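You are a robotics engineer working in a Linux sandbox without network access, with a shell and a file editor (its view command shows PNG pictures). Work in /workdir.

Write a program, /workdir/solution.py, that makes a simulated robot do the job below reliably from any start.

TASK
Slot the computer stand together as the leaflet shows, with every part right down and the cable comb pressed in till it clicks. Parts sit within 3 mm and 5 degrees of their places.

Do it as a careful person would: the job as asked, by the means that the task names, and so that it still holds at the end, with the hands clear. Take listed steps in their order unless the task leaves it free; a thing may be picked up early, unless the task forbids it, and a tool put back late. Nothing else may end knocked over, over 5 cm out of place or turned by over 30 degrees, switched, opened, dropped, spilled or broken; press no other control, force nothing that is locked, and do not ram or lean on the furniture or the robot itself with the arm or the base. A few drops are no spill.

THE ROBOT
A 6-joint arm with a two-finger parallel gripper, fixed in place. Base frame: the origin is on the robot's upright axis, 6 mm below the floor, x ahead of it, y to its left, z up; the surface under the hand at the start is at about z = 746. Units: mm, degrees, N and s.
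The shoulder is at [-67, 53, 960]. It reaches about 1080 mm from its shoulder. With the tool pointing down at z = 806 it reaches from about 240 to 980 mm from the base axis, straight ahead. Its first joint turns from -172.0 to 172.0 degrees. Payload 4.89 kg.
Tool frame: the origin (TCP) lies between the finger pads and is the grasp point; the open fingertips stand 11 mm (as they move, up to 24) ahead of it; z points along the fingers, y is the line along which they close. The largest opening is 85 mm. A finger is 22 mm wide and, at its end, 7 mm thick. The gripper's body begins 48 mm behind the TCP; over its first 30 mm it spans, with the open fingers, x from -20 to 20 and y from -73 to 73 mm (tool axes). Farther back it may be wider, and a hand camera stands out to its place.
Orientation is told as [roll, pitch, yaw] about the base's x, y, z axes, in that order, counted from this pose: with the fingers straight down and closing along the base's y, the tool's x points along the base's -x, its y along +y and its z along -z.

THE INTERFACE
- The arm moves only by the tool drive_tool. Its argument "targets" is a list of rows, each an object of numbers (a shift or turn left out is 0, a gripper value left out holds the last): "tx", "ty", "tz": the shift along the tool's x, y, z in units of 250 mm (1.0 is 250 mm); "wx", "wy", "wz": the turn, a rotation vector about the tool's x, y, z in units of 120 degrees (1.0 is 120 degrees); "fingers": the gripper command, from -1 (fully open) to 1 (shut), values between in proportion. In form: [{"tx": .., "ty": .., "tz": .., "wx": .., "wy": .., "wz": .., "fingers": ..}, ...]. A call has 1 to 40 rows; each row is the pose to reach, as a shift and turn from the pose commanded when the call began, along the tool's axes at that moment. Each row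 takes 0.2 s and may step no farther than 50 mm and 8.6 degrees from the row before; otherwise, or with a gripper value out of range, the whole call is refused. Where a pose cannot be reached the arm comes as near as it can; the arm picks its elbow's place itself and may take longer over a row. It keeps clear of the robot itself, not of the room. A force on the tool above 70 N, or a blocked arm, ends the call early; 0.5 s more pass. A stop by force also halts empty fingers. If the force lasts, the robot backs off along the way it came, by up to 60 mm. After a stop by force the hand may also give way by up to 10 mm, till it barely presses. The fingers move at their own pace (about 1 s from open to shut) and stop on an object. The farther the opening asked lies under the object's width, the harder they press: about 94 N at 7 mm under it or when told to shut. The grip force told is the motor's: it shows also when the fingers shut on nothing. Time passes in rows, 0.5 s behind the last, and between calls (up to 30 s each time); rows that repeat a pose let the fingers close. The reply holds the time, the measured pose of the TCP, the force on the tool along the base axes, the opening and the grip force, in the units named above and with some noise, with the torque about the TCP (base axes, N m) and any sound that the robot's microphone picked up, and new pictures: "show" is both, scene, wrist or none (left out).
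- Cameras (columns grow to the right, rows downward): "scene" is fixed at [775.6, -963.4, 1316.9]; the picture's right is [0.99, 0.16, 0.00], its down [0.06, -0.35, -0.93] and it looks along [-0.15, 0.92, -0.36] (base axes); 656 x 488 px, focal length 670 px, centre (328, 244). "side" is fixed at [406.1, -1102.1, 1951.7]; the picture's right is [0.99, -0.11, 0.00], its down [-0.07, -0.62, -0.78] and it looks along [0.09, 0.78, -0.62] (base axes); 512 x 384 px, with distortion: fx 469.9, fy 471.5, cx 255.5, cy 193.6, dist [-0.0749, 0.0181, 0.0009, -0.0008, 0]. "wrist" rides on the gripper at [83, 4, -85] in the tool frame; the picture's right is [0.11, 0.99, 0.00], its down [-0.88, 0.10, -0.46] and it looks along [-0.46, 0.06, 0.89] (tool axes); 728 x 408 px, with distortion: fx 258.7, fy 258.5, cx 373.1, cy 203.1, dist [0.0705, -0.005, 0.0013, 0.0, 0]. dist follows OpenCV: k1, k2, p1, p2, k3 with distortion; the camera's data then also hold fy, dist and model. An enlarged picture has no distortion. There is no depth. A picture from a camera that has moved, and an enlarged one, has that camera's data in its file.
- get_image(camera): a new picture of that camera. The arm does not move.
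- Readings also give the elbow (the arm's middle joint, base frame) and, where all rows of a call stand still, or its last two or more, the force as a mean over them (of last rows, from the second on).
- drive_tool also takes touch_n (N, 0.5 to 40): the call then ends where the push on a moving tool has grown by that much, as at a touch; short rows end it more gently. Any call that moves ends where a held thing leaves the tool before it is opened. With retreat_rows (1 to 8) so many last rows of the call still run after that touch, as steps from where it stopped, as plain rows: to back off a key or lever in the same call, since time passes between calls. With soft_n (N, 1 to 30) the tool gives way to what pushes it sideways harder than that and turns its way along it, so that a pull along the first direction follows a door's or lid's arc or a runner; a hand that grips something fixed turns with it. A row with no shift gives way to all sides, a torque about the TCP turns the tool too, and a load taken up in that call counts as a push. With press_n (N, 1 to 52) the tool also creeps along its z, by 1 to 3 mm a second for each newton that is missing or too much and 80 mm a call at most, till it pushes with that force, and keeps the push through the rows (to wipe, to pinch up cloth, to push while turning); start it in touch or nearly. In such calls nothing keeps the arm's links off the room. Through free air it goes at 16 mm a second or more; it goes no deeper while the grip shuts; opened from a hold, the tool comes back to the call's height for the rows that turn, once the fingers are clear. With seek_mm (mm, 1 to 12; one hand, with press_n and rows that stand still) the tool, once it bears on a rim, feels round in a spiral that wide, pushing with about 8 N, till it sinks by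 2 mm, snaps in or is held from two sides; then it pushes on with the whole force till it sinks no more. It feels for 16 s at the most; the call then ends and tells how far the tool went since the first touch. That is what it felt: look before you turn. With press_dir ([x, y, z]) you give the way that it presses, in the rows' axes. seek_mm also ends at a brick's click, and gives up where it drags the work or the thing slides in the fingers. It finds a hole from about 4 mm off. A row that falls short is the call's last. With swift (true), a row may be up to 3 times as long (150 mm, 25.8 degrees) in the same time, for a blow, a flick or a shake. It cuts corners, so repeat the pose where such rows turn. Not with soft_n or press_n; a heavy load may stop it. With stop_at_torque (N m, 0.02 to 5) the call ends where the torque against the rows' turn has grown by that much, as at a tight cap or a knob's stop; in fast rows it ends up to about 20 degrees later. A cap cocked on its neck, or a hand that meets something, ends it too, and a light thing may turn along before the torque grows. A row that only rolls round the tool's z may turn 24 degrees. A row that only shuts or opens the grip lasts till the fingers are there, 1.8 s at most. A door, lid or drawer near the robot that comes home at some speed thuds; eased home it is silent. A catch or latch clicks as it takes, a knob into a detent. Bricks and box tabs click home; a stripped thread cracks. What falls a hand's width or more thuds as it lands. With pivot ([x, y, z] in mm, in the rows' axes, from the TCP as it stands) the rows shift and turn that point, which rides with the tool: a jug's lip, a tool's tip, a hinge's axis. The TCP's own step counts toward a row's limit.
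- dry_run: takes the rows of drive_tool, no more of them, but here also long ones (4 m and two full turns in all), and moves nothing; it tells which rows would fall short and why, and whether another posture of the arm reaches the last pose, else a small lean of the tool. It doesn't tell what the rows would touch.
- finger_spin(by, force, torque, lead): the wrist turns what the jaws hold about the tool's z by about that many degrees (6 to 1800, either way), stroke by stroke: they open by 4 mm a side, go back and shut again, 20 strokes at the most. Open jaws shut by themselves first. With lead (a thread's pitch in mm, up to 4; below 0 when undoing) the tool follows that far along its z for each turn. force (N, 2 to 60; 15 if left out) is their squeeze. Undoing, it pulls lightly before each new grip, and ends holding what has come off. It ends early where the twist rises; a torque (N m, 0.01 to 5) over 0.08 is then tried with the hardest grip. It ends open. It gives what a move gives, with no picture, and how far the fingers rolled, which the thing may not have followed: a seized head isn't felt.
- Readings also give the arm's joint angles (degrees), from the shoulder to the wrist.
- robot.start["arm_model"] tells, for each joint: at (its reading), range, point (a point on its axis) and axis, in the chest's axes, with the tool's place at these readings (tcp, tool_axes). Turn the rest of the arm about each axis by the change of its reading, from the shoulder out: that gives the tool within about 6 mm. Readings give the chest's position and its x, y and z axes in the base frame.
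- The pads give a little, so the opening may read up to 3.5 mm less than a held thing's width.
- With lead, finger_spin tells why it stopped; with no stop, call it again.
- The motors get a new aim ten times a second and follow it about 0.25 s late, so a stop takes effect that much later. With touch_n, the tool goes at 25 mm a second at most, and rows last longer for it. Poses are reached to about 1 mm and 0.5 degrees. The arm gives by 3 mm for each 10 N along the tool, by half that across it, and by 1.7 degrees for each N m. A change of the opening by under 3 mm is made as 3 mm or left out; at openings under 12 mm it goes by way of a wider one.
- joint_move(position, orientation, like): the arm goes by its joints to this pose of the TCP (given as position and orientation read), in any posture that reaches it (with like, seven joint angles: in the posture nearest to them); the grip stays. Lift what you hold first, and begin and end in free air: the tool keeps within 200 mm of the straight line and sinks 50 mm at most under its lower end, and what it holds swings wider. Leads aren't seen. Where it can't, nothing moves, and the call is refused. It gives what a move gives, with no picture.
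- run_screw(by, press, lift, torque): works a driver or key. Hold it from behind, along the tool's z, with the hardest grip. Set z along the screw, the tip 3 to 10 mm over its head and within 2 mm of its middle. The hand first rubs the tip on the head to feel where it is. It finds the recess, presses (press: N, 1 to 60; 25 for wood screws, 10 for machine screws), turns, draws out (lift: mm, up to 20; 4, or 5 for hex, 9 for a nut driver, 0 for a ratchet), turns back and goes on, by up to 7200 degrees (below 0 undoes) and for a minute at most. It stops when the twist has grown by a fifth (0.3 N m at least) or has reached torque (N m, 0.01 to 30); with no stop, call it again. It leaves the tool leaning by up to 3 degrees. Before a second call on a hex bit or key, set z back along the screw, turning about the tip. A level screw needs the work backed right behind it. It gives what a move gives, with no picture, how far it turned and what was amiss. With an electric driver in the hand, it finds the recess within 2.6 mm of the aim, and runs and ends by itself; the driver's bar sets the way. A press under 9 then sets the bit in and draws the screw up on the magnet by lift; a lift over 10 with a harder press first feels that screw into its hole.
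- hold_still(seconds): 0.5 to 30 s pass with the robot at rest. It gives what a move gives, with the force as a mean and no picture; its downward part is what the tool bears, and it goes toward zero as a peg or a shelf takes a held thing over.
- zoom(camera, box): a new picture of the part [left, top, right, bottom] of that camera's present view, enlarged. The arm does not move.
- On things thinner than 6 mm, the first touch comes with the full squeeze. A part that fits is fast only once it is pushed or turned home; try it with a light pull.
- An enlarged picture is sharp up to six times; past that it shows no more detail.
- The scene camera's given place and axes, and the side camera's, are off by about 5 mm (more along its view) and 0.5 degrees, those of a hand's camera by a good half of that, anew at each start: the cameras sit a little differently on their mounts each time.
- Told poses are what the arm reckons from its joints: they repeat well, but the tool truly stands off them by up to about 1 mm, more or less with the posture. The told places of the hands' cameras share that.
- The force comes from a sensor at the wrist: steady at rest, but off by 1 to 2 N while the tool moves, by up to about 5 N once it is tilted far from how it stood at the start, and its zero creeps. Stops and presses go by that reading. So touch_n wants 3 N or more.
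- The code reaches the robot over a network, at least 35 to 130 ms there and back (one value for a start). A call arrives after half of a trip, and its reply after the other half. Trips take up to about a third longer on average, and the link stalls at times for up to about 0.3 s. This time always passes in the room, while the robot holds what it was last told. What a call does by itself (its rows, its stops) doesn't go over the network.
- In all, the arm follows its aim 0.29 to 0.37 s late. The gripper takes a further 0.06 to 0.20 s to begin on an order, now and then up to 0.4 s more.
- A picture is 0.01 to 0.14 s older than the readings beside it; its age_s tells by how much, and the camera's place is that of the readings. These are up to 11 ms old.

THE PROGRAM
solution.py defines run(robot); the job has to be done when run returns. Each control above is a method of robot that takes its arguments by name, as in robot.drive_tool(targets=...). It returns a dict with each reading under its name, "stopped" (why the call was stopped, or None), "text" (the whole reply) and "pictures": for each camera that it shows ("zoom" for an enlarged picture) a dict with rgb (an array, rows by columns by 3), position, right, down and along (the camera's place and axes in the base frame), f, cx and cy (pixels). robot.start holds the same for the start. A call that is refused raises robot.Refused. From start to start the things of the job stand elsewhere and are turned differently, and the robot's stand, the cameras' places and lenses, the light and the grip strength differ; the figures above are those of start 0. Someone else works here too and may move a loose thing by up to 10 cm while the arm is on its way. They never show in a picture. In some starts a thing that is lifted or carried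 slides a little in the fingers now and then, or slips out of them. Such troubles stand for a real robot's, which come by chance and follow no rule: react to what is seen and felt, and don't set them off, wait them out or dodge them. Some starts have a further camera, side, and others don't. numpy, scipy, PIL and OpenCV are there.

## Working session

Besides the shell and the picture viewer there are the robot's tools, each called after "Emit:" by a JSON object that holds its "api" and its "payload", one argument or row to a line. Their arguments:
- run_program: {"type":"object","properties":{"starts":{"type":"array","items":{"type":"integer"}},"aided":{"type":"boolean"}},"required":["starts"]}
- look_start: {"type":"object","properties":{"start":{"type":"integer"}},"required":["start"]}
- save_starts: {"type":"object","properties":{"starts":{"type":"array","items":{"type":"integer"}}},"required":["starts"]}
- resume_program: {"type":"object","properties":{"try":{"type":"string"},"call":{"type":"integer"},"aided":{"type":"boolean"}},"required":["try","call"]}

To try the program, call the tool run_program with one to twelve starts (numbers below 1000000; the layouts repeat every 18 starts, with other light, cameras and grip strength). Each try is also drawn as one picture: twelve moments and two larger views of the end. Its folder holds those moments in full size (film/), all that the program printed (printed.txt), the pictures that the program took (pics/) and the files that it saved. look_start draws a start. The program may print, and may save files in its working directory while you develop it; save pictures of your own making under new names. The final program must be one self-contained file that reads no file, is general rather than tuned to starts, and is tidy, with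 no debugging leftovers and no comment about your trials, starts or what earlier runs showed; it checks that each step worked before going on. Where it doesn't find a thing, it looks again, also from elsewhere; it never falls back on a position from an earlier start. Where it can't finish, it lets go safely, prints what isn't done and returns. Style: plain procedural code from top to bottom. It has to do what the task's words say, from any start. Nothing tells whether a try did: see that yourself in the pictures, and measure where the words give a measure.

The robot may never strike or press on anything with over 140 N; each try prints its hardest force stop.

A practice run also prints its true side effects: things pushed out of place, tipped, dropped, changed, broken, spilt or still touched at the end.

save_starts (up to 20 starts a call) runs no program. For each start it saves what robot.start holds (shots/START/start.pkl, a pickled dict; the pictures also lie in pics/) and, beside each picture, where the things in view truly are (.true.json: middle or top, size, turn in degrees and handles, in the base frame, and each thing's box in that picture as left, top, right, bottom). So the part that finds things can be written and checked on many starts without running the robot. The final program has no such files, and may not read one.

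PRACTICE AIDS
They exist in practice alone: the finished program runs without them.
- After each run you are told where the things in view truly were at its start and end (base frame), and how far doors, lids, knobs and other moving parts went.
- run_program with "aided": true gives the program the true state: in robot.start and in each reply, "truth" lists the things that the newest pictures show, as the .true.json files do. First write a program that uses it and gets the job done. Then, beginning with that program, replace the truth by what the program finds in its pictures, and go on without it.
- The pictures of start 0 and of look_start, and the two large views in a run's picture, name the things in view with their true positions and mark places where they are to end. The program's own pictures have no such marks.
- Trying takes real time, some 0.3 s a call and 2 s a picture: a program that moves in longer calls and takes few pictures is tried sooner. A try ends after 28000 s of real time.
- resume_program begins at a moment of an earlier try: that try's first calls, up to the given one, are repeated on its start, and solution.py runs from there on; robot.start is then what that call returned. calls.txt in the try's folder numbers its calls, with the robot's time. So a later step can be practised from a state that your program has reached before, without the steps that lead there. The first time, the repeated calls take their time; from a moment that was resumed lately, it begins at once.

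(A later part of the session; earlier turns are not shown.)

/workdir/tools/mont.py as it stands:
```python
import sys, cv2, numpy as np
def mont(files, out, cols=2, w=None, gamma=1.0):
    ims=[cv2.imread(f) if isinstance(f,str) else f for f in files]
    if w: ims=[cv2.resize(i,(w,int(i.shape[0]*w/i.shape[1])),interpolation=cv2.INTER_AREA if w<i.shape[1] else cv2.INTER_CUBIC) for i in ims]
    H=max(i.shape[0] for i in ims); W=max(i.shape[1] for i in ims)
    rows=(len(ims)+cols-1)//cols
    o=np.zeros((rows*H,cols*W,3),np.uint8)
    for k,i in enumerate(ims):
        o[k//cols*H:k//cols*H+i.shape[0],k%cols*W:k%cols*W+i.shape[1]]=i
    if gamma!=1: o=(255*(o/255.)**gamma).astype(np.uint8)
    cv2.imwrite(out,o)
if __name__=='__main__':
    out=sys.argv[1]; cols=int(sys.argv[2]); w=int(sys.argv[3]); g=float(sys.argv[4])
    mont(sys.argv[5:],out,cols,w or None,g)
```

View /workdir/v/a.png

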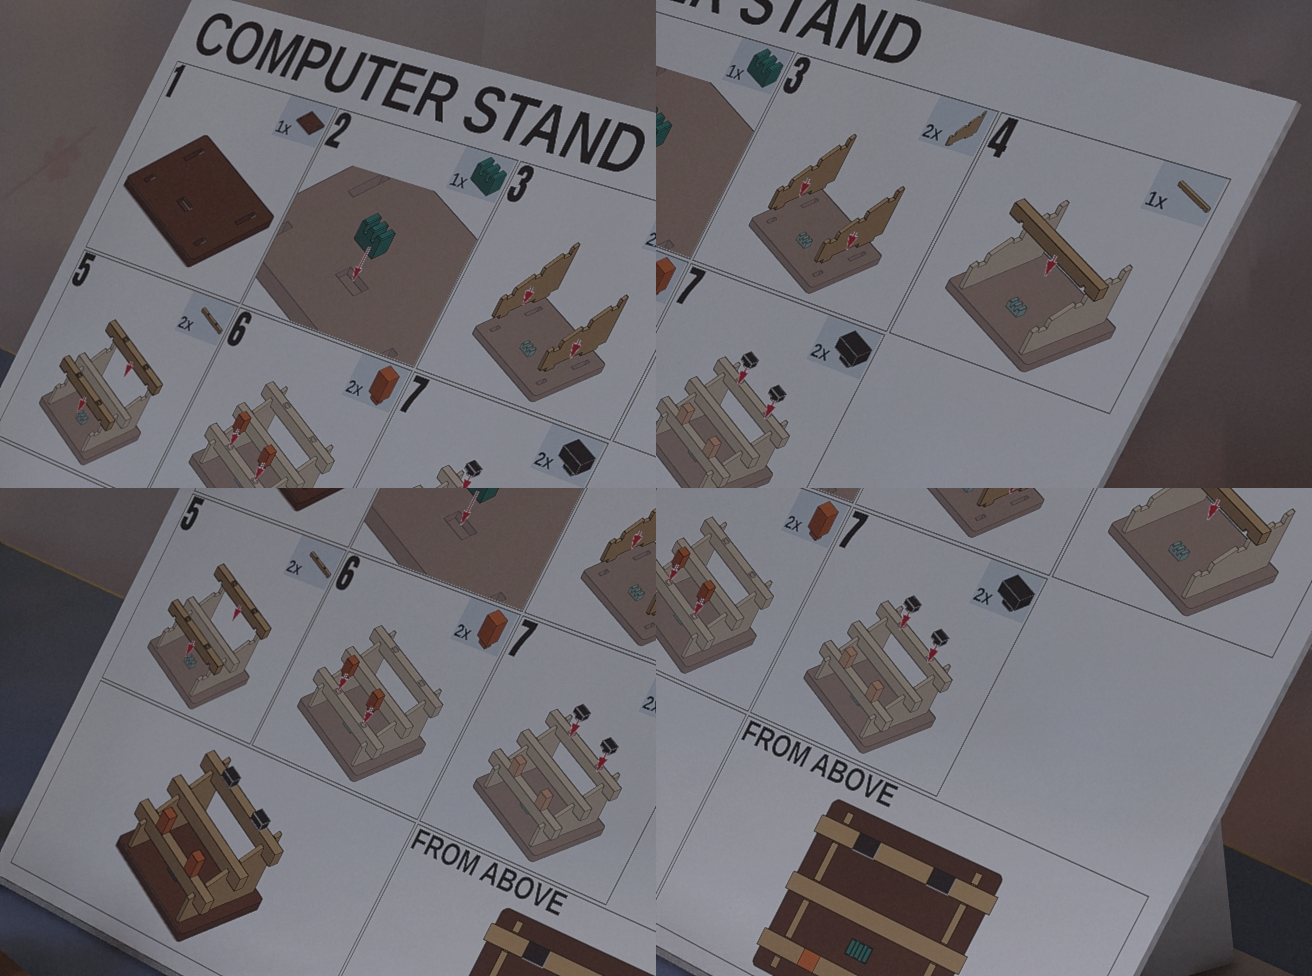

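View /workdir/v/b.png

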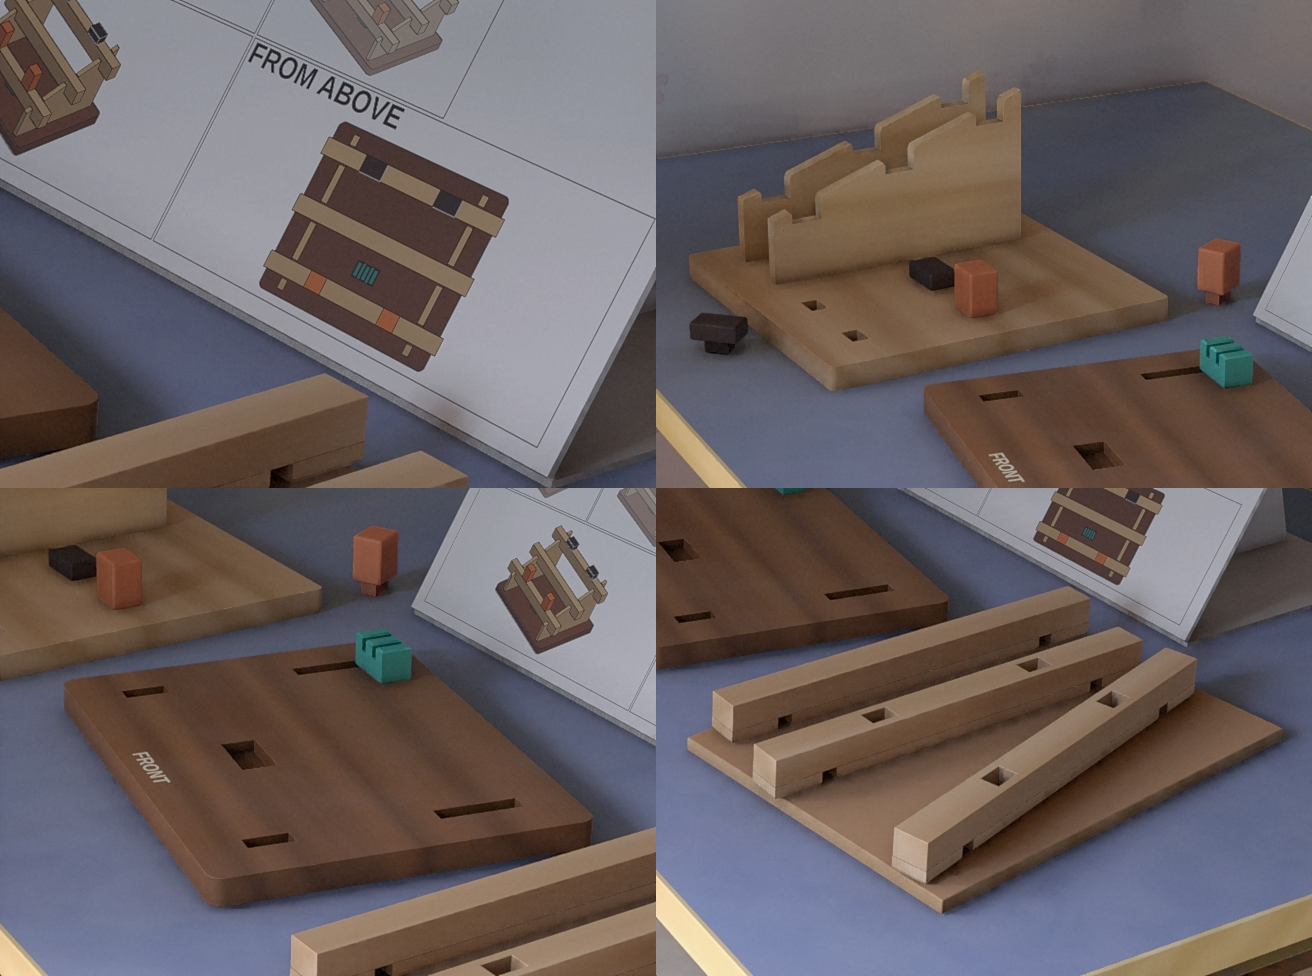

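```bash
cd /workdir; python3 tools/mont.py v/a.png 3 600 0.8 $(for i in 0 1 2 3 4 5 6 7 8; do echo shots/$i/pics/000_scene.png; done); python3 tools/mont.py v/b.png 3 600 0.8 $(for i in 9 10 11 12 13 14 15 16 17; do echo shots/$i/pics/000_scene.png; done)
python3 - <<'E'
import pickle, json
for i in range(18):
    s=pickle.load(open(f'shots/{i}/start.pkl','rb'))
    print(i, s['position'], s['orientation'], s['chest position'], list(s['pictures']), s['joint angles'])
    p=s['pictures']['scene']; print('   scene',p['position'],p['along'],p['f'],p['rgb'].shape, 'wrist', s['pictures']['wrist']['f'], s['pictures']['wrist']['rgb'].shape)
    T={}
    for c in s['pictures']:
        for t in json.load(open(f'shots/{i}/pics/000_{c}.true.json'))['things']:
            T[(t['name'],tuple(t['centre']))]=t
    print('   '+'; '.join(f"{t['name'].split()[-1] if 'rail' not in t['name'] else t['name'][:4]} {[int(x) for x in t['centre']]} {t.get('yaw')} {t.get('tilt') or ''}" for k,t in sorted(T.items()) if 'size' in t))
    print('   ',{t['name']:[int(x) for x in t['size']] for t in T.values() if 'size' in t}.values())
E
```

```text
0 [167.6, 602.1, 1069.9] [0.0, 0.1, 0.0] [0.0, 0.0, 959.8] ['scene', 'wrist', 'side'] [67.2, 14.9, 0.0, 83.7, 98.6, 89.9, 67.2]
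   scene [ 775.6 -963.4 1316.9] [-0.1495  0.9216 -0.3581] 670.4 (488, 656, 3) wrist 258.7 (408, 728, 3)
   comb [705, 360, 774] 121.0 ; stop [533, 453, 773] -55.0 ; stop [688, 537, 767] -115.0 ; plai [800, 88, 767] 39.0 ; pad [371, 397, 757] -7.0 ; pad [494, 503, 764] 128.0 ; cheek [429, 586, 813] -52.0 ; cheek [461, 545, 813] -52.0 ; slot [827, 33, 767] -140.0 ; slot [881, -13, 767] -125.0 ; foot [674, 251, 755] -63.0 
    dict_values([[263, 211, 18], [9, 194, 124], [274, 21, 25], [274, 21, 25], [25, 21, 42], [34, 21, 23], [34, 19, 21]])
1 [279.1, 410.0, 1075.3] [0.0, -0.1, -0.1] [-0.0, -0.0, 960.1] ['scene', 'wrist', 'side'] [45.1, -5.6, 0.0, 105.3, 99.7, 90.0, 45.2]
   scene [ 449.8 -815.2 1303.9] [ 0.0754  0.9334 -0.3508] 670.4 (488, 656, 3) wrist 286.0 (408, 728, 3)
   comb [609, 595, 741] -99.0 ; rack [412, 651, 739] -68.0 ; stop [408, 401, 751] -12.0 ; stop [440, 581, 757] 112.0 ; plai [754, 208, 750] -157.0 ; pad [418, 637, 748] 112.0 ; pad [577, 803, 742] -123.0 ; cheek [380, 729, 794] -68.0 ; cheek [399, 683, 794] -68.0 ; slot [758, 261, 750] 18.0 ; slot [794, 148, 750] -152.0 ; foot [603, 426, 739] -73.0 
    dict_values([[250, 200, 17], [9, 184, 117], [260, 20, 24], [260, 20, 24], [24, 20, 40], [32, 20, 22], [32, 18, 20], [230, 240, 16]])
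2 [292.0, 523.6, 1005.2] [0.0, 0.0, 0.0] [0.0, -0.0, 959.9] ['scene', 'wrist', 'side'] [52.6, 11.7, 0.0, 97.5, 109.2, 90.0, 52.6]
   scene [ 671.2 -475.4 1194.1] [-0.2028  0.8988 -0.3885] 591.0 (488, 656, 3) wrist 254.7 (408, 728, 3)
   comb [403, 419, 755] 98.0 ; rack [335, 613, 753] -43.0 ; stop [387, 566, 770] 137.0 ; stop [418, 330, 764] 106.0 ; plai [686, 247, 764] 46.0 ; pad [141, 647, 756] -146.0 ; pad [346, 604, 761] 137.0 ; cheek [277, 668, 805] -43.0 ; cheek [311, 636, 805] -43.0 ; slot [725, 206, 764] -143.0 ; slot [790, 156, 764] -134.0 ; foot [592, 427, 753] 138.0 
    dict_values([[234, 187, 16], [8, 172, 110], [244, 19, 22], [244, 19, 22], [22, 19, 37], [30, 19, 21], [30, 17, 19], [215, 225, 15]])
3 [556.6, 144.7, 1022.3] [0.0, 0.0, 0.0] [0.1, 0.2, 959.9] ['scene', 'wrist', 'side'] [1.3, 3.6, 0.0, 104.2, 107.8, 90.0, 1.3]
   scene [ 348.8 -862.3 1265.2] [ 0.0862  0.9467 -0.3103] 670.4 (488, 656, 3) wrist 244.7 (408, 728, 3)
   comb [360, 459, 744] 38.0 ; stop [344, 556, 759] 137.0 ; stop [455, 752, 753] -5.0 ; plai [652, 244, 754] -146.0 ; rail [700, 205, 738] -47.0 ; pad [301, 597, 750] 137.0 ; pad [325, 345, 745] 159.0 ; cheek [228, 664, 797] -43.0 ; cheek [264, 631, 797] -43.0 ; slot [703, 215, 754] -145.0 ; slot [744, 145, 754] -142.0 ; foot [546, 414, 742] -48.0 
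    dict_values([[248, 199, 17], [9, 183, 117], [258, 20, 24], [258, 20, 24], [24, 20, 40], [32, 20, 22], [32, 18, 20], [226, 281, 9]])
4 [404.5, 364.7, 1040.0] [0.0, 0.0, -0.1] [0.0, 0.0, 960.0] ['scene', 'wrist', 'side'] [31.1, 0.7, 0.0, 104.5, 105.2, 90.0, 31.2]
   scene [ 694.  -508.5 1180.1] [-0.1357  0.9136 -0.3832] 613.2 (488, 656, 3) wrist 241.8 (408, 728, 3)
   comb [703, 454, 772] 1.0 ; rack [408, 545, 754] -46.0 ; stop [458, 494, 771] 134.0 ; stop [476, 313, 766] -17.0 ; plai [777, 160, 766] 66.0 ; pad [418, 535, 763] 134.0 ; pad [627, 658, 757] 123.0 ; cheek [351, 603, 807] -46.0 ; cheek [385, 569, 807] -46.0 ; slot [815, 136, 766] -120.0 ; slot [854, 95, 766] 54.0 ; foot [638, 378, 755] -72.0 
    dict_values([[238, 190, 16], [9, 175, 112], [247, 19, 23], [247, 19, 23], [23, 19, 38], [30, 19, 21], [30, 17, 19], [219, 228, 15]])
5 [218.6, 434.5, 1005.9] [0.0, 0.1, 0.1] [0.2, -0.1, 960.1] ['scene', 'wrist', 'side'] [53.1, -3.3, 0.0, 113.6, 110.3, 90.0, 52.9]
   scene [ 906.6 -869.3 1430.4] [-0.2296  0.8617 -0.4525] 670.4 (488, 656, 3) wrist 281.5 (408, 728, 3)
   comb [795, 346, 753] 83.0 ; rack [532, 505, 750] -75.0 ; stop [552, 429, 769] 105.0 ; plai [736, 68, 763] 44.0 ; pad [336, 557, 754] 79.0 ; pad [536, 489, 760] -79.0 ; cheek [510, 591, 809] -75.0 ; cheek [523, 540, 809] -75.0 ; slot [781, 14, 763] -133.0 ; slot [831, -29, 763] 37.0 ; foot [650, 233, 751] -149.0 
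    dict_values([[261, 209, 18], [9, 192, 122], [272, 21, 25], [272, 21, 25], [25, 21, 42], [33, 21, 23], [33, 19, 21], [240, 251, 17]])
6 [174.1, 423.1, 1054.6] [0.1, 0.0, 0.1] [-0.1, -0.0, 960.0] ['scene', 'wrist', 'side'] [57.1, -8.9, 0.0, 111.2, 102.3, 90.0, 57.0]
   scene [ 694.9 -210.4 1206.7] [-0.3506  0.8581 -0.3752] 586.9 (488, 656, 3) wrist 261.1 (408, 728, 3)
   comb [279, 612, 759] 44.0 ; stop [81, 699, 769] -87.0 ; stop [263, 776, 775] 135.0 ; plai [730, 506, 769] -109.0 ; pad [164, 654, 760] -16.0 ; pad [220, 819, 766] 135.0 ; cheek [150, 891, 813] -45.0 ; cheek [185, 855, 813] -45.0 ; slot [596, 543, 769] 86.0 ; slot [676, 535, 769] -110.0 ; foot [460, 680, 757] 66.0 
    dict_values([[251, 201, 17], [9, 185, 118], [261, 20, 24], [261, 20, 24], [24, 20, 40], [32, 20, 22], [32, 18, 20]])
7 [382.3, 276.9, 1005.5] [0.1, 0.1, 0.1] [0.0, 0.0, 960.0] ['scene', 'wrist', 'side'] [22.2, -8.9, 0.0, 118.6, 109.6, 89.8, 22.0]
   scene [ 357.7 -457.2 1312.2] [ 0.1647  0.8675 -0.4694] 547.1 (488, 656, 3) wrist 257.8 (408, 728, 3)
   comb [606, 603, 770] -152.0 ; stop [368, 782, 763] 36.0 ; stop [518, 568, 770] 116.0 ; plai [835, 123, 763] -152.0 ; pad [282, 726, 754] -79.0 ; pad [490, 626, 760] 116.0 ; cheek [443, 722, 810] -64.0 ; cheek [466, 674, 810] -64.0 ; slot [789, 202, 763] -147.0 ; slot [824, 163, 763] 31.0 ; foot [642, 401, 751] -61.0 
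    dict_values([[268, 214, 18], [10, 197, 126], [279, 21, 26], [279, 21, 26], [26, 21, 43], [34, 21, 24], [34, 19, 21]])
8 [277.0, 517.7, 1034.6] [0.0, 0.0, 0.0] [0.1, -0.1, 960.0] ['scene', 'wrist', 'side'] [53.4, 9.1, 0.0, 96.2, 105.3, 90.0, 53.4]
   scene [ 554.8 -612.1 1115.6] [-0.0239  0.9616 -0.2736] 580.8 (488, 656, 3) wrist 237.5 (408, 728, 3)
   comb [509, 387, 774] -76.0 ; rack [434, 556, 756] -63.0 ; stop [353, 373, 768] 133.0 ; stop [466, 493, 773] 117.0 ; plai [726, 145, 769] 33.0 ; pad [441, 544, 765] 117.0 ; pad [452, 223, 759] -98.0 ; cheek [398, 628, 809] -63.0 ; cheek [420, 586, 809] -63.0 ; slot [779, 73, 769] -142.0 ; slot [811, 40, 769] -148.0 ; foot [598, 347, 757] -58.0 
    dict_values([[237, 189, 16], [9, 174, 111], [246, 19, 23], [246, 19, 23], [23, 19, 38], [30, 19, 21], [30, 17, 19], [218, 227, 15]])
9 [179.5, 580.9, 1054.8] [0.1, 0.0, 0.0] [0.1, -0.1, 960.0] ['scene', 'wrist', 'side'] [65.3, 12.7, 0.0, 88.9, 101.6, 90.0, 65.3]
   scene [ 775.3 -757.1 1237.5] [-0.1645  0.9446 -0.2842] 670.4 (488, 656, 3) wrist 298.3 (408, 728, 3)
   comb [527, 470, 771] -7.0 ; rack [412, 678, 752] -25.0 ; stop [215, 750, 764] 110.0 ; stop [481, 646, 770] 157.0 ; plai [933, 309, 764] -116.0 ; pad [426, 672, 761] 155.0 ; pad [604, 336, 755] -30.0 ; cheek [334, 714, 809] -25.0 ; cheek [380, 693, 809] -25.0 ; slot [817, 381, 764] -115.0 ; slot [875, 342, 764] 60.0 ; foot [643, 499, 753] -19.0 
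    dict_values([[253, 203, 17], [9, 186, 119], [263, 20, 24], [263, 20, 24], [24, 20, 41], [32, 20, 22], [32, 18, 20], [233, 243, 16]])
10 [461.8, 396.7, 1017.4] [0.0, 0.0, -0.1] [-0.1, -0.0, 960.0] ['scene', 'wrist', 'side'] [30.9, 10.2, 0.0, 97.5, 107.7, 90.0, 31.0]
   scene [ 855.4 -272.8 1260.6] [-0.4873  0.7333 -0.4742] 609.4 (488, 656, 3) wrist 260.7 (408, 728, 3)
   comb [327, 561, 770] -52.0 ; leaflet [582, 745, 874] -43.0 ; stop [131, 573, 763] -136.0 ; stop [289, 661, 769] 133.0 ; plai [658, 316, 763] 27.0 ; rail [648, 318, 746] -57.0 ; pad [87, 617, 753] 96.0 ; pad [246, 708, 760] 133.0 ; cheek [174, 786, 809] -47.0 ; cheek [210, 747, 809] -47.0 ; slot [591, 376, 763] -144.0 ; slot [694, 289, 763] 30.0 ; foot [435, 515, 751] -49.0 
    dict_values([[266, 213, 18], [10, 196, 125], [276, 21, 26], [276, 21, 26], [26, 21, 43], [34, 21, 23], [34, 19, 21], [224, 314, 9], [420, 193, 265]])
11 [641.6, 46.9, 1053.4] [0.0, -0.1, 0.0] [0.1, -0.1, 960.0] ['scene', 'wrist', 'side'] [-8.7, 11.4, 0.0, 90.6, 102.1, 90.0, -8.7]
   scene [ 509.2 -931.6 1379.7] [ 0.0987  0.9133 -0.3951] 670.4 (488, 656, 3) wrist 303.5 (408, 728, 3)
   comb [705, 507, 747] 66.0 ; stop [474, 376, 756] -125.0 ; stop [576, 495, 762] 126.0 ; plai [861, 47, 757] -135.0 ; rail [870, 58, 741] -43.0 ; pad [541, 542, 753] 126.0 ; pad [771, 706, 748] -158.0 ; cheek [483, 622, 799] -54.0 ; cheek [512, 582, 799] -54.0 ; slot [815, 112, 757] -137.0 ; slot [929, 14, 757] -133.0 ; foot [746, 286, 745] 34.0 
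    dict_values([[246, 197, 17], [9, 181, 116], [256, 20, 24], [256, 20, 24], [24, 20, 39], [32, 20, 22], [32, 18, 20], [198, 304, 9]])
12 [365.1, 479.2, 1078.3] [0.0, 0.0, -0.1] [-0.0, -0.0, 960.0] ['scene', 'wrist', 'side'] [43.9, 8.7, 0.0, 90.0, 98.8, 90.0, 43.9]
   scene [ 595.7 -581.6 1142.7] [-0.1016  0.9383 -0.3306] 559.8 (488, 656, 3) wrist 247.0 (408, 728, 3)
   comb [513, 645, 771] 85.0 ; rack [410, 565, 753] -23.0 ; stop [264, 413, 765] -115.0 ; stop [479, 536, 771] 157.0 ; plai [790, 100, 765] 26.0 ; pad [373, 311, 756] 85.0 ; pad [424, 559, 762] 157.0 ; cheek [333, 598, 808] -23.0 ; cheek [378, 578, 808] -23.0 ; slot [741, 174, 765] 24.0 ; slot [821, 62, 765] -151.0 ; foot [579, 300, 754] 35.0 
    dict_values([[248, 198, 17], [9, 182, 116], [258, 20, 24], [258, 20, 24], [24, 20, 40], [32, 20, 22], [32, 18, 20], [228, 238, 16]])
13 [322.0, 476.1, 1033.2] [0.0, 0.0, 0.0] [0.2, -0.1, 960.1] ['scene', 'wrist', 'side'] [46.9, 6.7, 0.0, 99.2, 105.9, 90.0, 46.9]
   scene [  194.3 -1216.5  1421.8] [ 0.1977  0.9225 -0.3315] 670.4 (488, 656, 3) wrist 276.9 (408, 728, 3)
   comb [446, 417, 747] 149.0 ; rack [411, 609, 745] -40.0 ; stop [343, 782, 758] 106.0 ; stop [473, 558, 764] 140.0 ; plai [693, 160, 757] -137.0 ; pad [423, 598, 755] 138.0 ; pad [464, 293, 748] -86.0 ; cheek [341, 666, 804] -40.0 ; cheek [382, 632, 804] -40.0 ; slot [730, 75, 757] 35.0 ; slot [766, 41, 757] -148.0 ; foot [613, 393, 746] -32.0 
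    dict_values([[267, 213, 18], [10, 196, 125], [277, 21, 26], [277, 21, 26], [26, 21, 43], [34, 21, 23], [34, 19, 21], [245, 256, 17]])
14 [125.1, 489.9, 1055.8] [0.1, 0.0, -0.1] [-0.1, 0.2, 960.0] ['scene', 'wrist', 'side'] [66.7, -0.9, 0.0, 103.8, 103.0, 89.9, 66.7]
   scene [ 928.9 -676.7 1378.5] [-0.4047  0.8119 -0.4208] 670.4 (488, 656, 3) wrist 253.5 (408, 728, 3)
   comb [541, 586, 751] 143.0 90; rack [174, 569, 750] -36.0 ; stop [237, 384, 763] 164.0 ; stop [239, 522, 769] 144.0 ; plai [755, 180, 762] -122.0 ; pad [187, 560, 759] 144.0 ; pad [273, 683, 753] -145.0 ; cheek [100, 623, 809] -36.0 ; cheek [143, 591, 809] -36.0 ; slot [654, 262, 762] -128.0 ; slot [692, 229, 762] -134.0 ; foot [470, 475, 750] -36.0 
    dict_values([[268, 214, 18], [10, 197, 126], [279, 21, 26], [279, 21, 26], [26, 21, 43], [34, 21, 24], [34, 19, 21], [246, 257, 17]])
15 [402.3, 218.4, 992.3] [0.0, 0.1, 0.0] [-0.2, -0.0, 960.1] ['scene', 'wrist', 'side'] [13.2, -11.1, 0.0, 122.4, 111.3, 90.0, 13.2]
   scene [ 781.8 -864.2 1222.6] [-0.1379  0.9491 -0.2832] 670.4 (488, 656, 3) wrist 278.6 (408, 728, 3)
   comb [591, 372, 769] -119.0 ; rack [458, 577, 748] -44.0 ; stop [494, 337, 761] 109.0 ; stop [517, 521, 768] 136.0 ; plai [786, 165, 761] -140.0 ; pad [470, 566, 758] -45.0 ; pad [517, 274, 752] 153.0 ; cheek [392, 641, 808] -44.0 ; cheek [431, 603, 808] -44.0 ; slot [816, 120, 761] 44.0 ; slot [871, 113, 761] -137.0 ; foot [688, 379, 749] -43.0 
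    dict_values([[269, 215, 18], [10, 198, 126], [280, 22, 26], [280, 22, 26], [26, 22, 43], [34, 22, 24], [34, 19, 22], [248, 259, 17]])
16 [134.5, 530.3, 1032.6] [-0.1, -0.1, 0.1] [0.0, 0.2, 959.8] ['scene', 'wrist', 'side'] [67.6, 5.7, 0.0, 100.4, 106.0, 90.1, 67.4]
   scene [ 212.3 -850.3 1247.9] [ 0.2333  0.9255 -0.2983] 670.4 (488, 656, 3) wrist 288.8 (408, 728, 3)
   comb [473, 608, 757] 130.0 ; rack [395, 608, 739] -75.0 ; stop [329, 783, 751] 111.0 ; stop [414, 535, 757] 105.0 ; plai [772, 98, 751] -122.0 ; pad [399, 593, 748] 105.0 ; pad [401, 399, 742] -120.0 ; cheek [374, 692, 796] -75.0 ; cheek [386, 642, 796] -75.0 ; slot [656, 145, 751] -139.0 ; slot [725, 116, 751] -125.0 ; foot [598, 379, 740] -53.0 
    dict_values([[253, 203, 17], [9, 186, 119], [263, 20, 24], [263, 20, 24], [24, 20, 41], [32, 20, 22], [32, 18, 20], [233, 243, 16]])
17 [-26.5, 477.7, 1015.4] [0.0, 0.1, 0.0] [0.0, -0.0, 959.9] ['scene', 'wrist', 'side'] [84.2, -0.5, 0.0, 109.5, 108.9, 89.9, 84.3]
   scene [ 329.7 -486.2 1134.6] [ 0.0964  0.959  -0.2666] 537.8 (488, 656, 3) wrist 266.3 (408, 728, 3)
   comb [517, 575, 773] 38.0 ; stop [455, 710, 772] 141.0 ; stop [538, 684, 766] -149.0 ; plai [687, 326, 767] -149.0 ; pad [316, 562, 758] 166.0 ; pad [411, 746, 764] 141.0 ; cheek [338, 805, 808] -39.0 ; cheek [375, 776, 808] -39.0 ; slot [741, 249, 767] 37.0 ; slot [777, 212, 767] -146.0 ; foot [572, 509, 756] 73.0 
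    dict_values([[235, 188, 16], [8, 173, 110], [244, 19, 23], [244, 19, 23], [23, 19, 38], [30, 19, 21], [30, 17, 19]])
```

View /workdir/v/a.png

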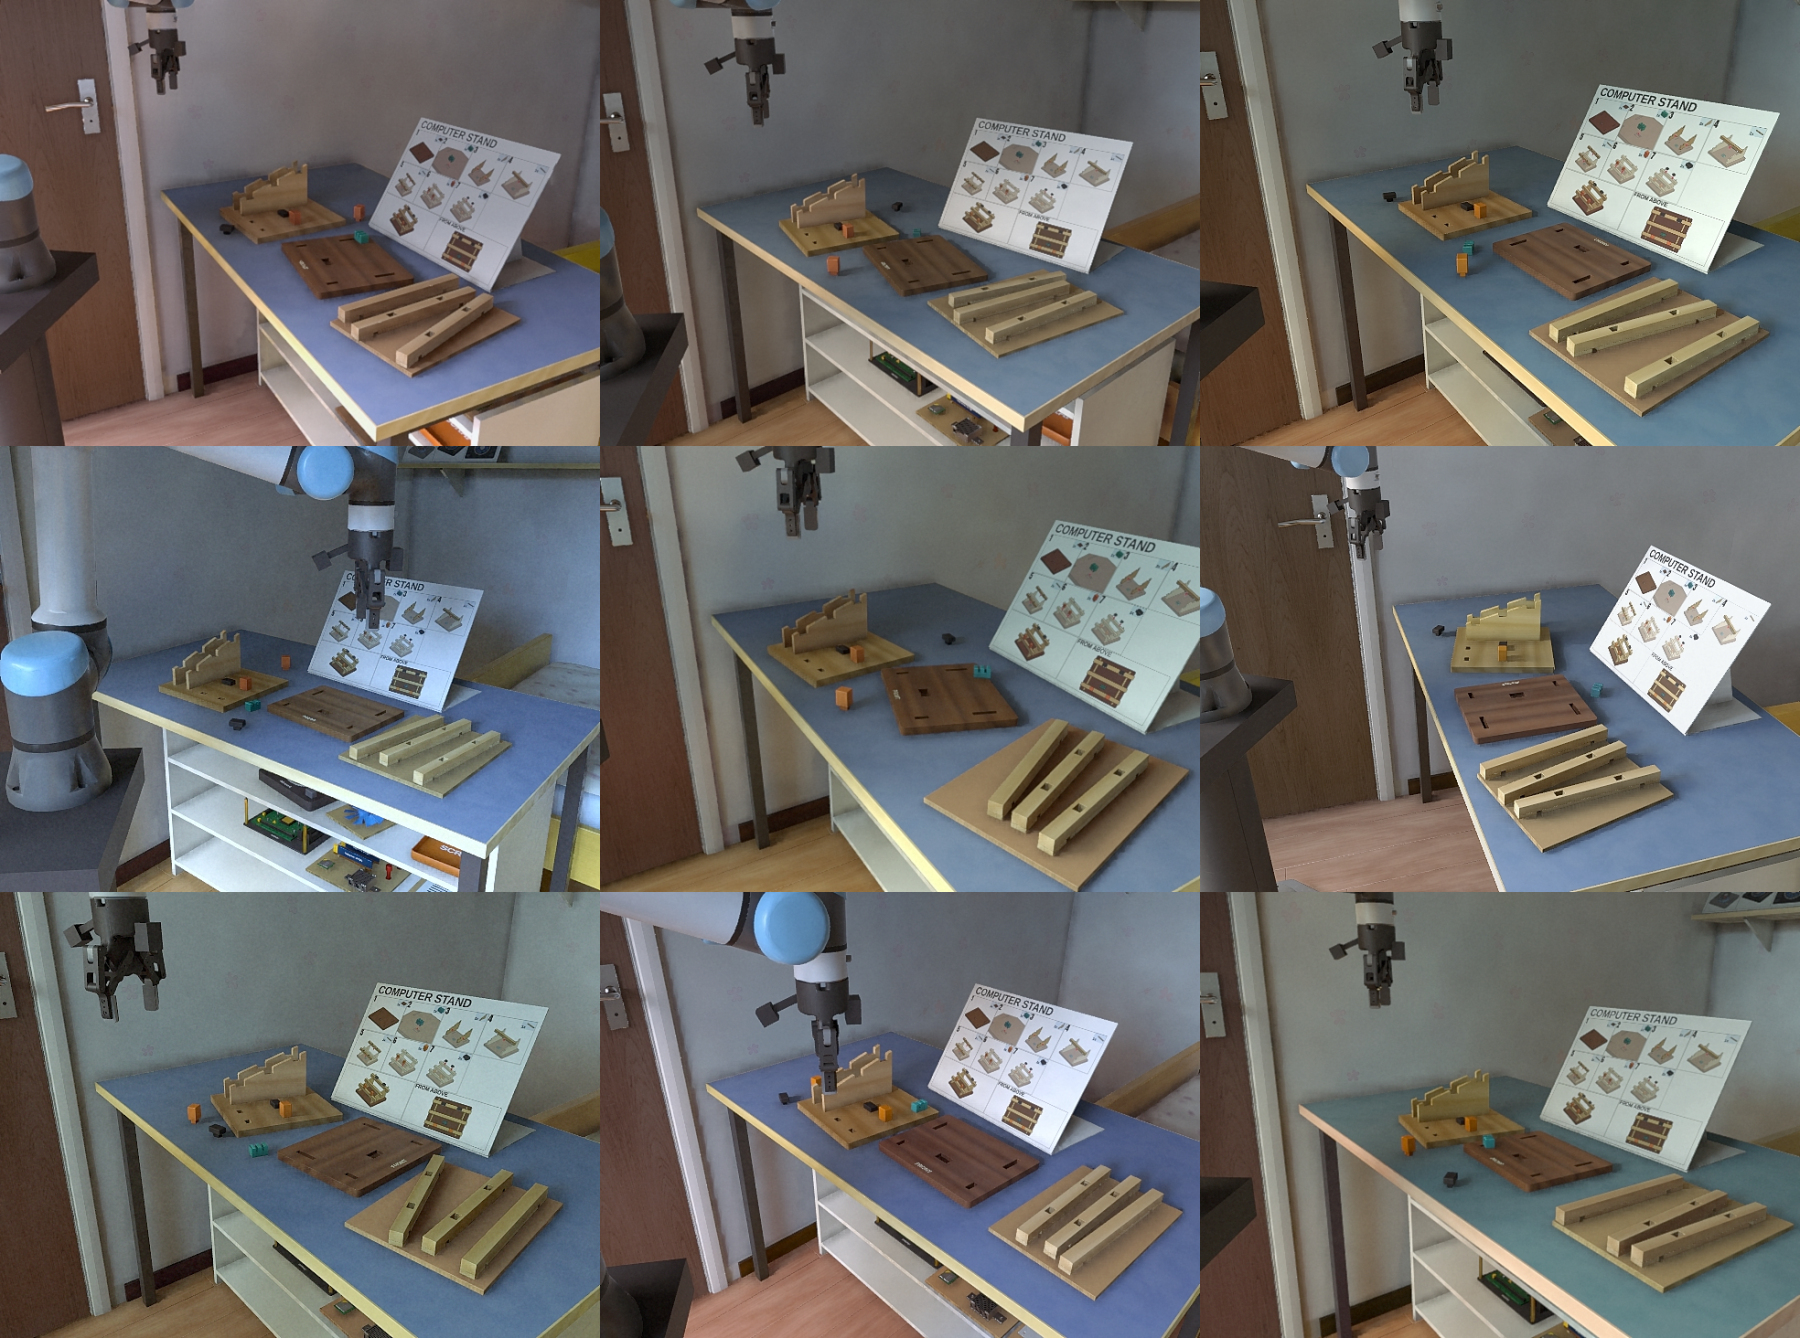

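View /workdir/v/b.png

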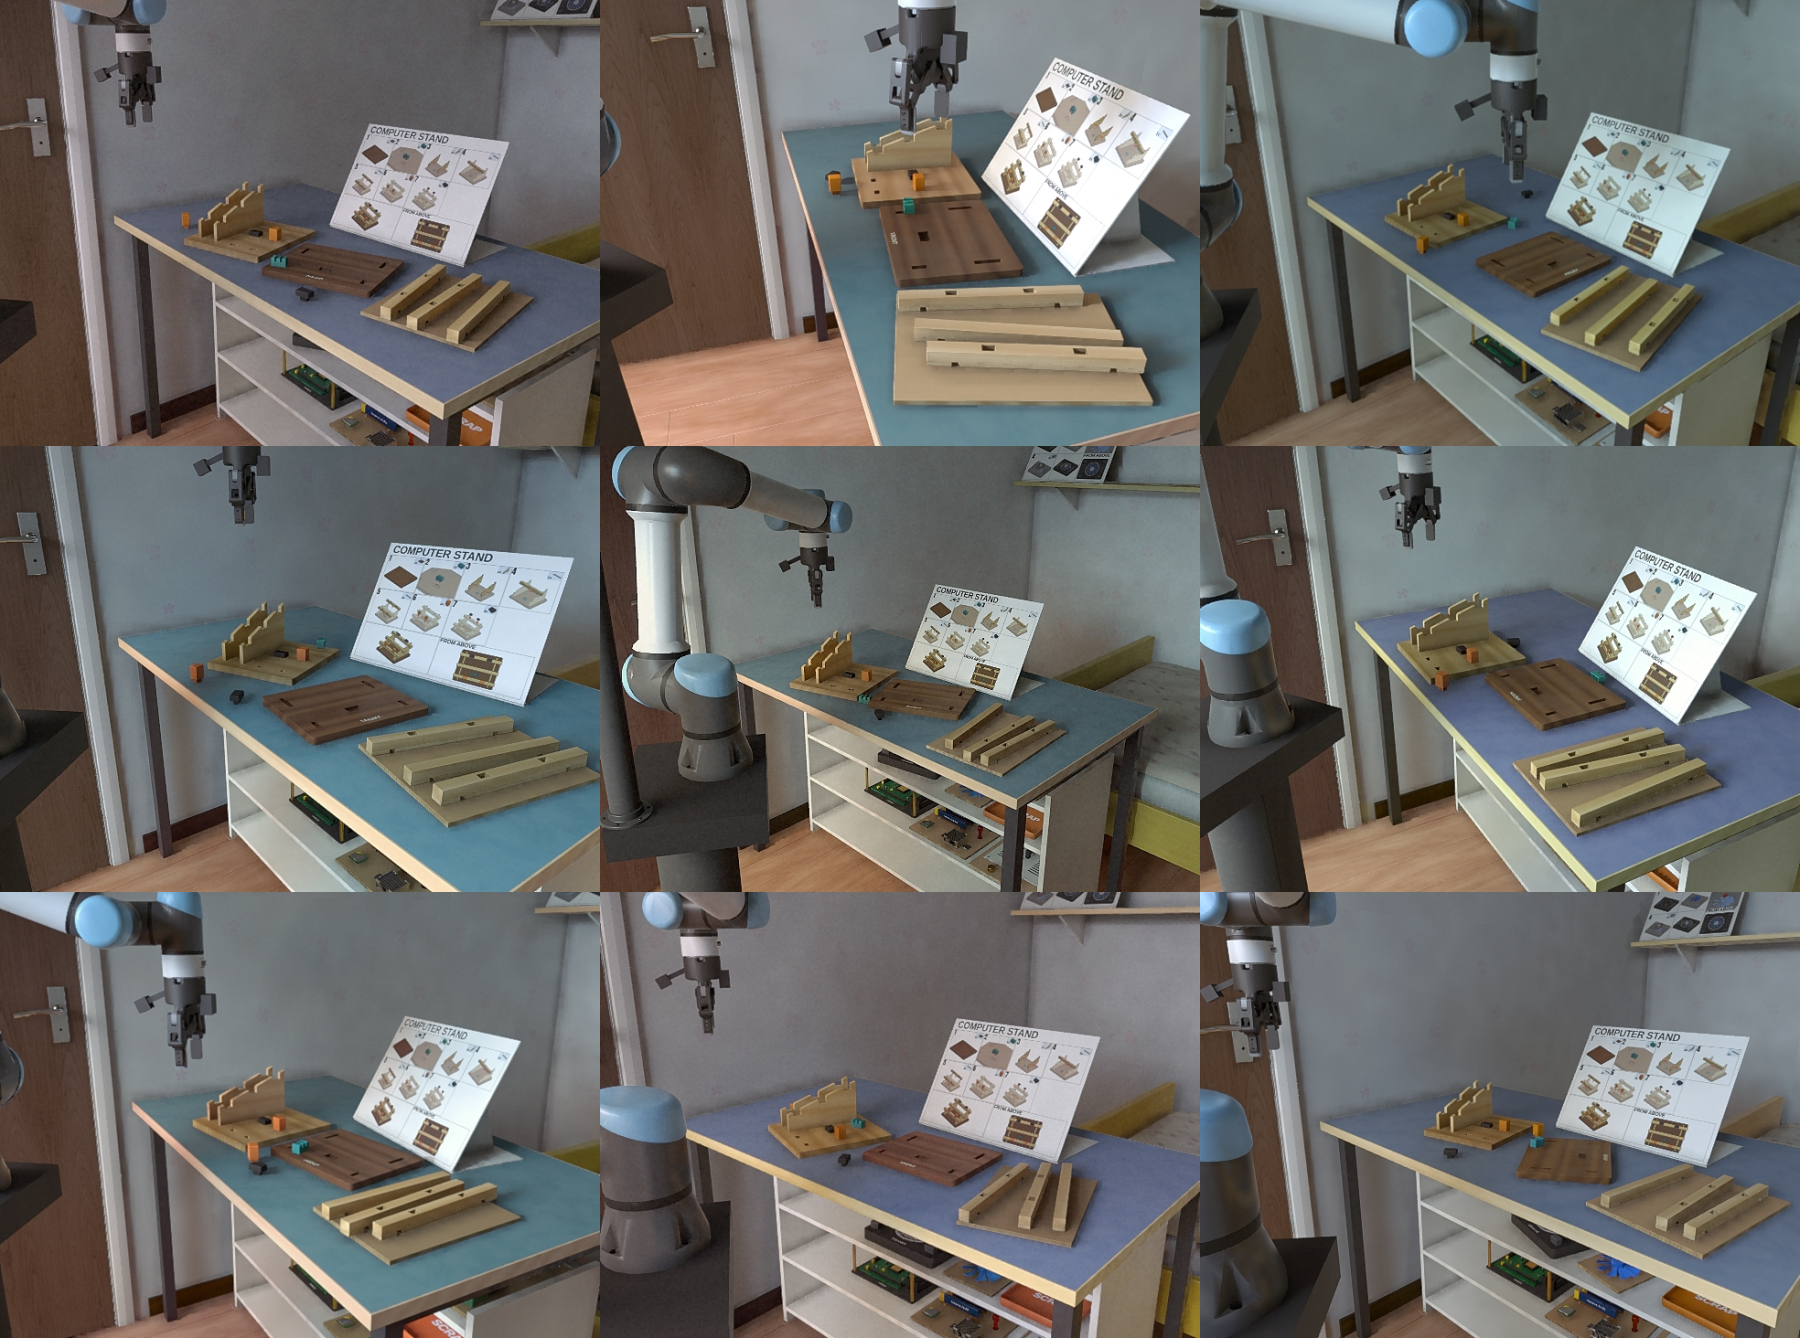

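Emit:
{"api": "save_starts", "payload": {
  "starts": [18,19,20,21,22,23,32,50,68,86,36,54,1004,1005,1006,1007,1008,1009,1010,1011]
}}

```text
shots/18: start.pkl, pics/000_scene.true.json, pics/000_wrist.true.json, pics/000_side.true.json
shots/19: start.pkl, pics/000_scene.true.json, pics/000_wrist.true.json, pics/000_side.true.json
shots/20: start.pkl, pics/000_scene.true.json, pics/000_wrist.true.json, pics/000_side.true.json
shots/21: start.pkl, pics/000_scene.true.json, pics/000_wrist.true.json, pics/000_side.true.json
shots/22: start.pkl, pics/000_scene.true.json, pics/000_wrist.true.json, pics/000_side.true.json
shots/23: start.pkl, pics/000_scene.true.json, pics/000_wrist.true.json, pics/000_side.true.json
shots/32: start.pkl, pics/000_scene.true.json, pics/000_wrist.true.json, pics/000_side.true.json
shots/50: start.pkl, pics/000_scene.true.json, pics/000_wrist.true.json, pics/000_side.true.json
shots/68: start.pkl, pics/000_scene.true.json, pics/000_wrist.true.json, pics/000_side.true.json
shots/86: start.pkl, pics/000_scene.true.json, pics/000_wrist.true.json, pics/000_side.true.json
shots/36: start.pkl, pics/000_scene.true.json, pics/000_wrist.true.json, pics/000_side.true.json
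shots/54: start.pkl, pics/000_scene.true.json, pics/000_wrist.true.json, pics/000_side.true.json
shots/1004: start.pkl, pics/000_scene.true.json, pics/000_wrist.true.json, pics/000_side.true.json
shots/1005: start.pkl, pics/000_scene.true.json, pics/000_wrist.true.json, pics/000_side.true.json
shots/1006: start.pkl, pics/000_scene.true.json, pics/000_wrist.true.json, pics/000_side.true.json
shots/1007: start.pkl, pics/000_scene.true.json, pics/000_wrist.true.json, pics/000_side.true.json
shots/1008: start.pkl, pics/000_scene.true.json, pics/000_wrist.true.json, pics/000_side.true.json
shots/1009: start.pkl, pics/000_scene.true.json, pics/000_wrist.true.json, pics/000_side.true.json
shots/1010: start.pkl, pics/000_scene.true.json, pics/000_wrist.true.json, pics/000_side.true.json
shots/1011: start.pkl, pics/000_scene.true.json, pics/000_wrist.true.json, pics/000_side.true.json
```

```bash
cd /workdir; cat > tools/shotsum.py <<'E'
import pickle, json, sys
for i in sorted(map(int,sys.argv[1:]),key=lambda i:(i%18,i)):
    s=pickle.load(open(f'shots/{i}/start.pkl','rb'))
    T={}
    for c in s['pictures']:
        for t in json.load(open(f'shots/{i}/pics/000_{c}.true.json'))['things']:
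            T[(t['name'],tuple(t['centre']))]=t
    print(i,i%18, s['position'], len(s['pictures']),[t['size'][0] for t in T.values() if t['name']=='stand foot'],'; '.join(f"{t['name'].split()[-1] if 'rail' not in t['name'] else t['name'][:4]} {[int(x) for x in t['centre']]} {int(t.get('yaw'))} {t.get('tilt') or ''}" for k,t in sorted(T.items()) if 'size' in t and t['name'] in('cable comb','front stop','rest pad','stand foot','plain rail')))
E
python3 tools/shotsum.py 0 1 2 14 18 19 20 32 50 68 86 36 54 1004 1008 1009 1010
```

```text
0 0 [167.6, 602.1, 1069.9] 3 [263.0] comb [705, 360, 774] 121 ; stop [533, 453, 773] -55 ; stop [688, 537, 767] -115 ; plai [800, 88, 767] 39 ; pad [371, 397, 757] -7 ; pad [494, 503, 764] 128 ; foot [674, 251, 755] -63 
18 0 [561.8, 297.0, 1079.9] 3 [263.0] comb [705, 359, 774] 121 ; stop [533, 453, 773] -55 ; stop [688, 537, 767] -115 ; plai [800, 88, 767] 39 ; pad [371, 397, 757] -7 ; pad [494, 503, 764] 128 ; foot [674, 251, 755] -63 
36 0 [560.2, -17.4, 1067.4] 3 [263.0] comb [705, 359, 774] 121 ; stop [533, 453, 773] -55 ; stop [688, 537, 767] -115 ; plai [800, 88, 767] 39 ; pad [371, 397, 757] -7 ; pad [494, 503, 764] 128 ; foot [674, 251, 755] -63 
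54 0 [560.5, -8.3, 1031.3] 3 [263.0] comb [705, 359, 774] 121 ; stop [533, 453, 773] -55 ; stop [688, 537, 767] -115 ; plai [800, 88, 767] 39 ; pad [371, 397, 757] -7 ; pad [494, 503, 764] 128 ; foot [674, 251, 755] -63 
1008 0 [618.8, -65.2, 1037.2] 3 [263.0] comb [705, 360, 774] 121 ; stop [533, 453, 773] -55 ; stop [688, 537, 767] -115 ; plai [800, 88, 767] 39 ; pad [371, 397, 757] -7 ; pad [494, 503, 764] 128 ; foot [674, 251, 755] -63 
1 1 [279.1, 410.0, 1075.3] 3 [250.0] comb [609, 595, 741] -99 ; stop [408, 401, 751] -12 ; stop [440, 581, 757] 112 ; plai [754, 208, 750] -157 ; pad [418, 637, 748] 112 ; pad [577, 803, 742] -123 ; foot [603, 426, 739] -73 
19 1 [559.5, 3.8, 994.9] 3 [250.0] comb [609, 595, 741] -99 ; stop [408, 401, 751] -12 ; stop [440, 581, 757] 112 ; plai [754, 209, 750] -157 ; pad [418, 637, 748] 112 ; pad [576, 803, 742] -123 ; foot [603, 426, 739] -73 
1009 1 [306.1, 452.2, 1036.3] 3 [250.0] comb [609, 595, 741] -99 ; stop [408, 401, 751] -12 ; stop [440, 581, 757] 112 ; plai [754, 208, 750] -157 ; pad [418, 637, 748] 112 ; pad [577, 803, 742] -123 ; foot [603, 426, 739] -73 
2 2 [292.0, 523.6, 1005.2] 3 [234.0] comb [403, 419, 755] 98 ; stop [387, 566, 770] 137 ; stop [418, 330, 764] 106 ; plai [686, 247, 764] 46 ; pad [141, 647, 756] -146 ; pad [346, 604, 761] 137 ; foot [592, 427, 753] 138 
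20 2 [189.5, 436.7, 990.6] 3 [234.0] comb [403, 419, 755] 98 ; stop [387, 566, 770] 137 ; stop [418, 330, 764] 106 ; plai [686, 247, 764] 46 ; pad [141, 647, 756] -146 ; pad [346, 604, 761] 137 ; foot [592, 427, 753] 138 
1010 2 [515.8, 387.3, 998.5] 3 [234.0] comb [403, 419, 755] 98 ; stop [387, 566, 770] 137 ; stop [418, 330, 764] 106 ; plai [686, 247, 764] 46 ; pad [141, 647, 756] -146 ; pad [346, 604, 761] 137 ; foot [592, 427, 753] 138 
14 14 [125.1, 489.9, 1055.8] 3 [268.0] comb [541, 586, 751] 143 90; stop [237, 384, 763] 164 ; stop [239, 522, 769] 144 ; plai [755, 180, 762] -122 ; pad [187, 560, 759] 144 ; pad [273, 683, 753] -145 ; foot [470, 475, 750] -36 
32 14 [419.1, 247.9, 1045.8] 3 [268.0] comb [542, 595, 751] 167 90; stop [237, 384, 763] 164 ; stop [239, 522, 769] 144 ; plai [755, 180, 762] -122 ; pad [187, 560, 759] 144 ; pad [273, 683, 753] -145 ; foot [470, 475, 750] -36 
50 14 [177.8, 581.3, 1014.1] 3 [268.0] comb [542, 594, 751] 163 90; stop [237, 384, 763] 164 ; stop [239, 522, 769] 144 ; plai [755, 180, 762] -122 ; pad [187, 560, 759] 144 ; pad [273, 683, 753] -145 ; foot [470, 475, 750] -36 
68 14 [66.0, 615.2, 1024.2] 3 [268.0] comb [542, 600, 751] 147 90; stop [237, 384, 763] 164 ; stop [239, 522, 769] 144 ; plai [755, 180, 762] -122 ; pad [187, 560, 759] 144 ; pad [273, 683, 753] -145 ; foot [470, 475, 750] -36 
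86 14 [365.5, 343.4, 1003.1] 3 [268.0] comb [540, 589, 751] 157 90; stop [237, 384, 763] 164 ; stop [239, 522, 769] 144 ; plai [755, 180, 762] -122 ; pad [187, 560, 759] 144 ; pad [273, 683, 753] -145 ; foot [470, 475, 750] -36 
1004 14 [271.9, 570.5, 1049.6] 3 [268.0] comb [542, 587, 751] 167 90; stop [237, 384, 763] 164 ; stop [239, 522, 769] 144 ; plai [755, 180, 762] -122 ; pad [187, 560, 759] 144 ; pad [273, 683, 753] -145 ; foot [470, 475, 750] -36 
```

Emit:
{"api": "look_start", "payload": {
  "start": 14
}}

```text
clock: 0.0
position: [125.1, 489.9, 1055.8]
orientation: [0.1, 0.0, -0.1]
wrist_force: [0.1, -0.1, 0.0]
wrist_torque: [0.02, 0.02, 0.0]
gripper_width: 85.2
grip_force: 0.1
joint angles: [66.7, -0.9, 0.0, 103.8, 103.0, 89.9, 66.7]
elbow: [51.0, -3.9, 1385.1]
chest position: [-0.1, 0.2, 960.0]
chest axes: [[1.0, 0.0, 0.0], [0.0, 1.0, 0.0], [0.0, 0.0, 1.0]]
pictures: runs/004_start14/pics/000_scene.png, runs/004_start14/pics/000_wrist.png, runs/004_start14/pics/000_side.png
```

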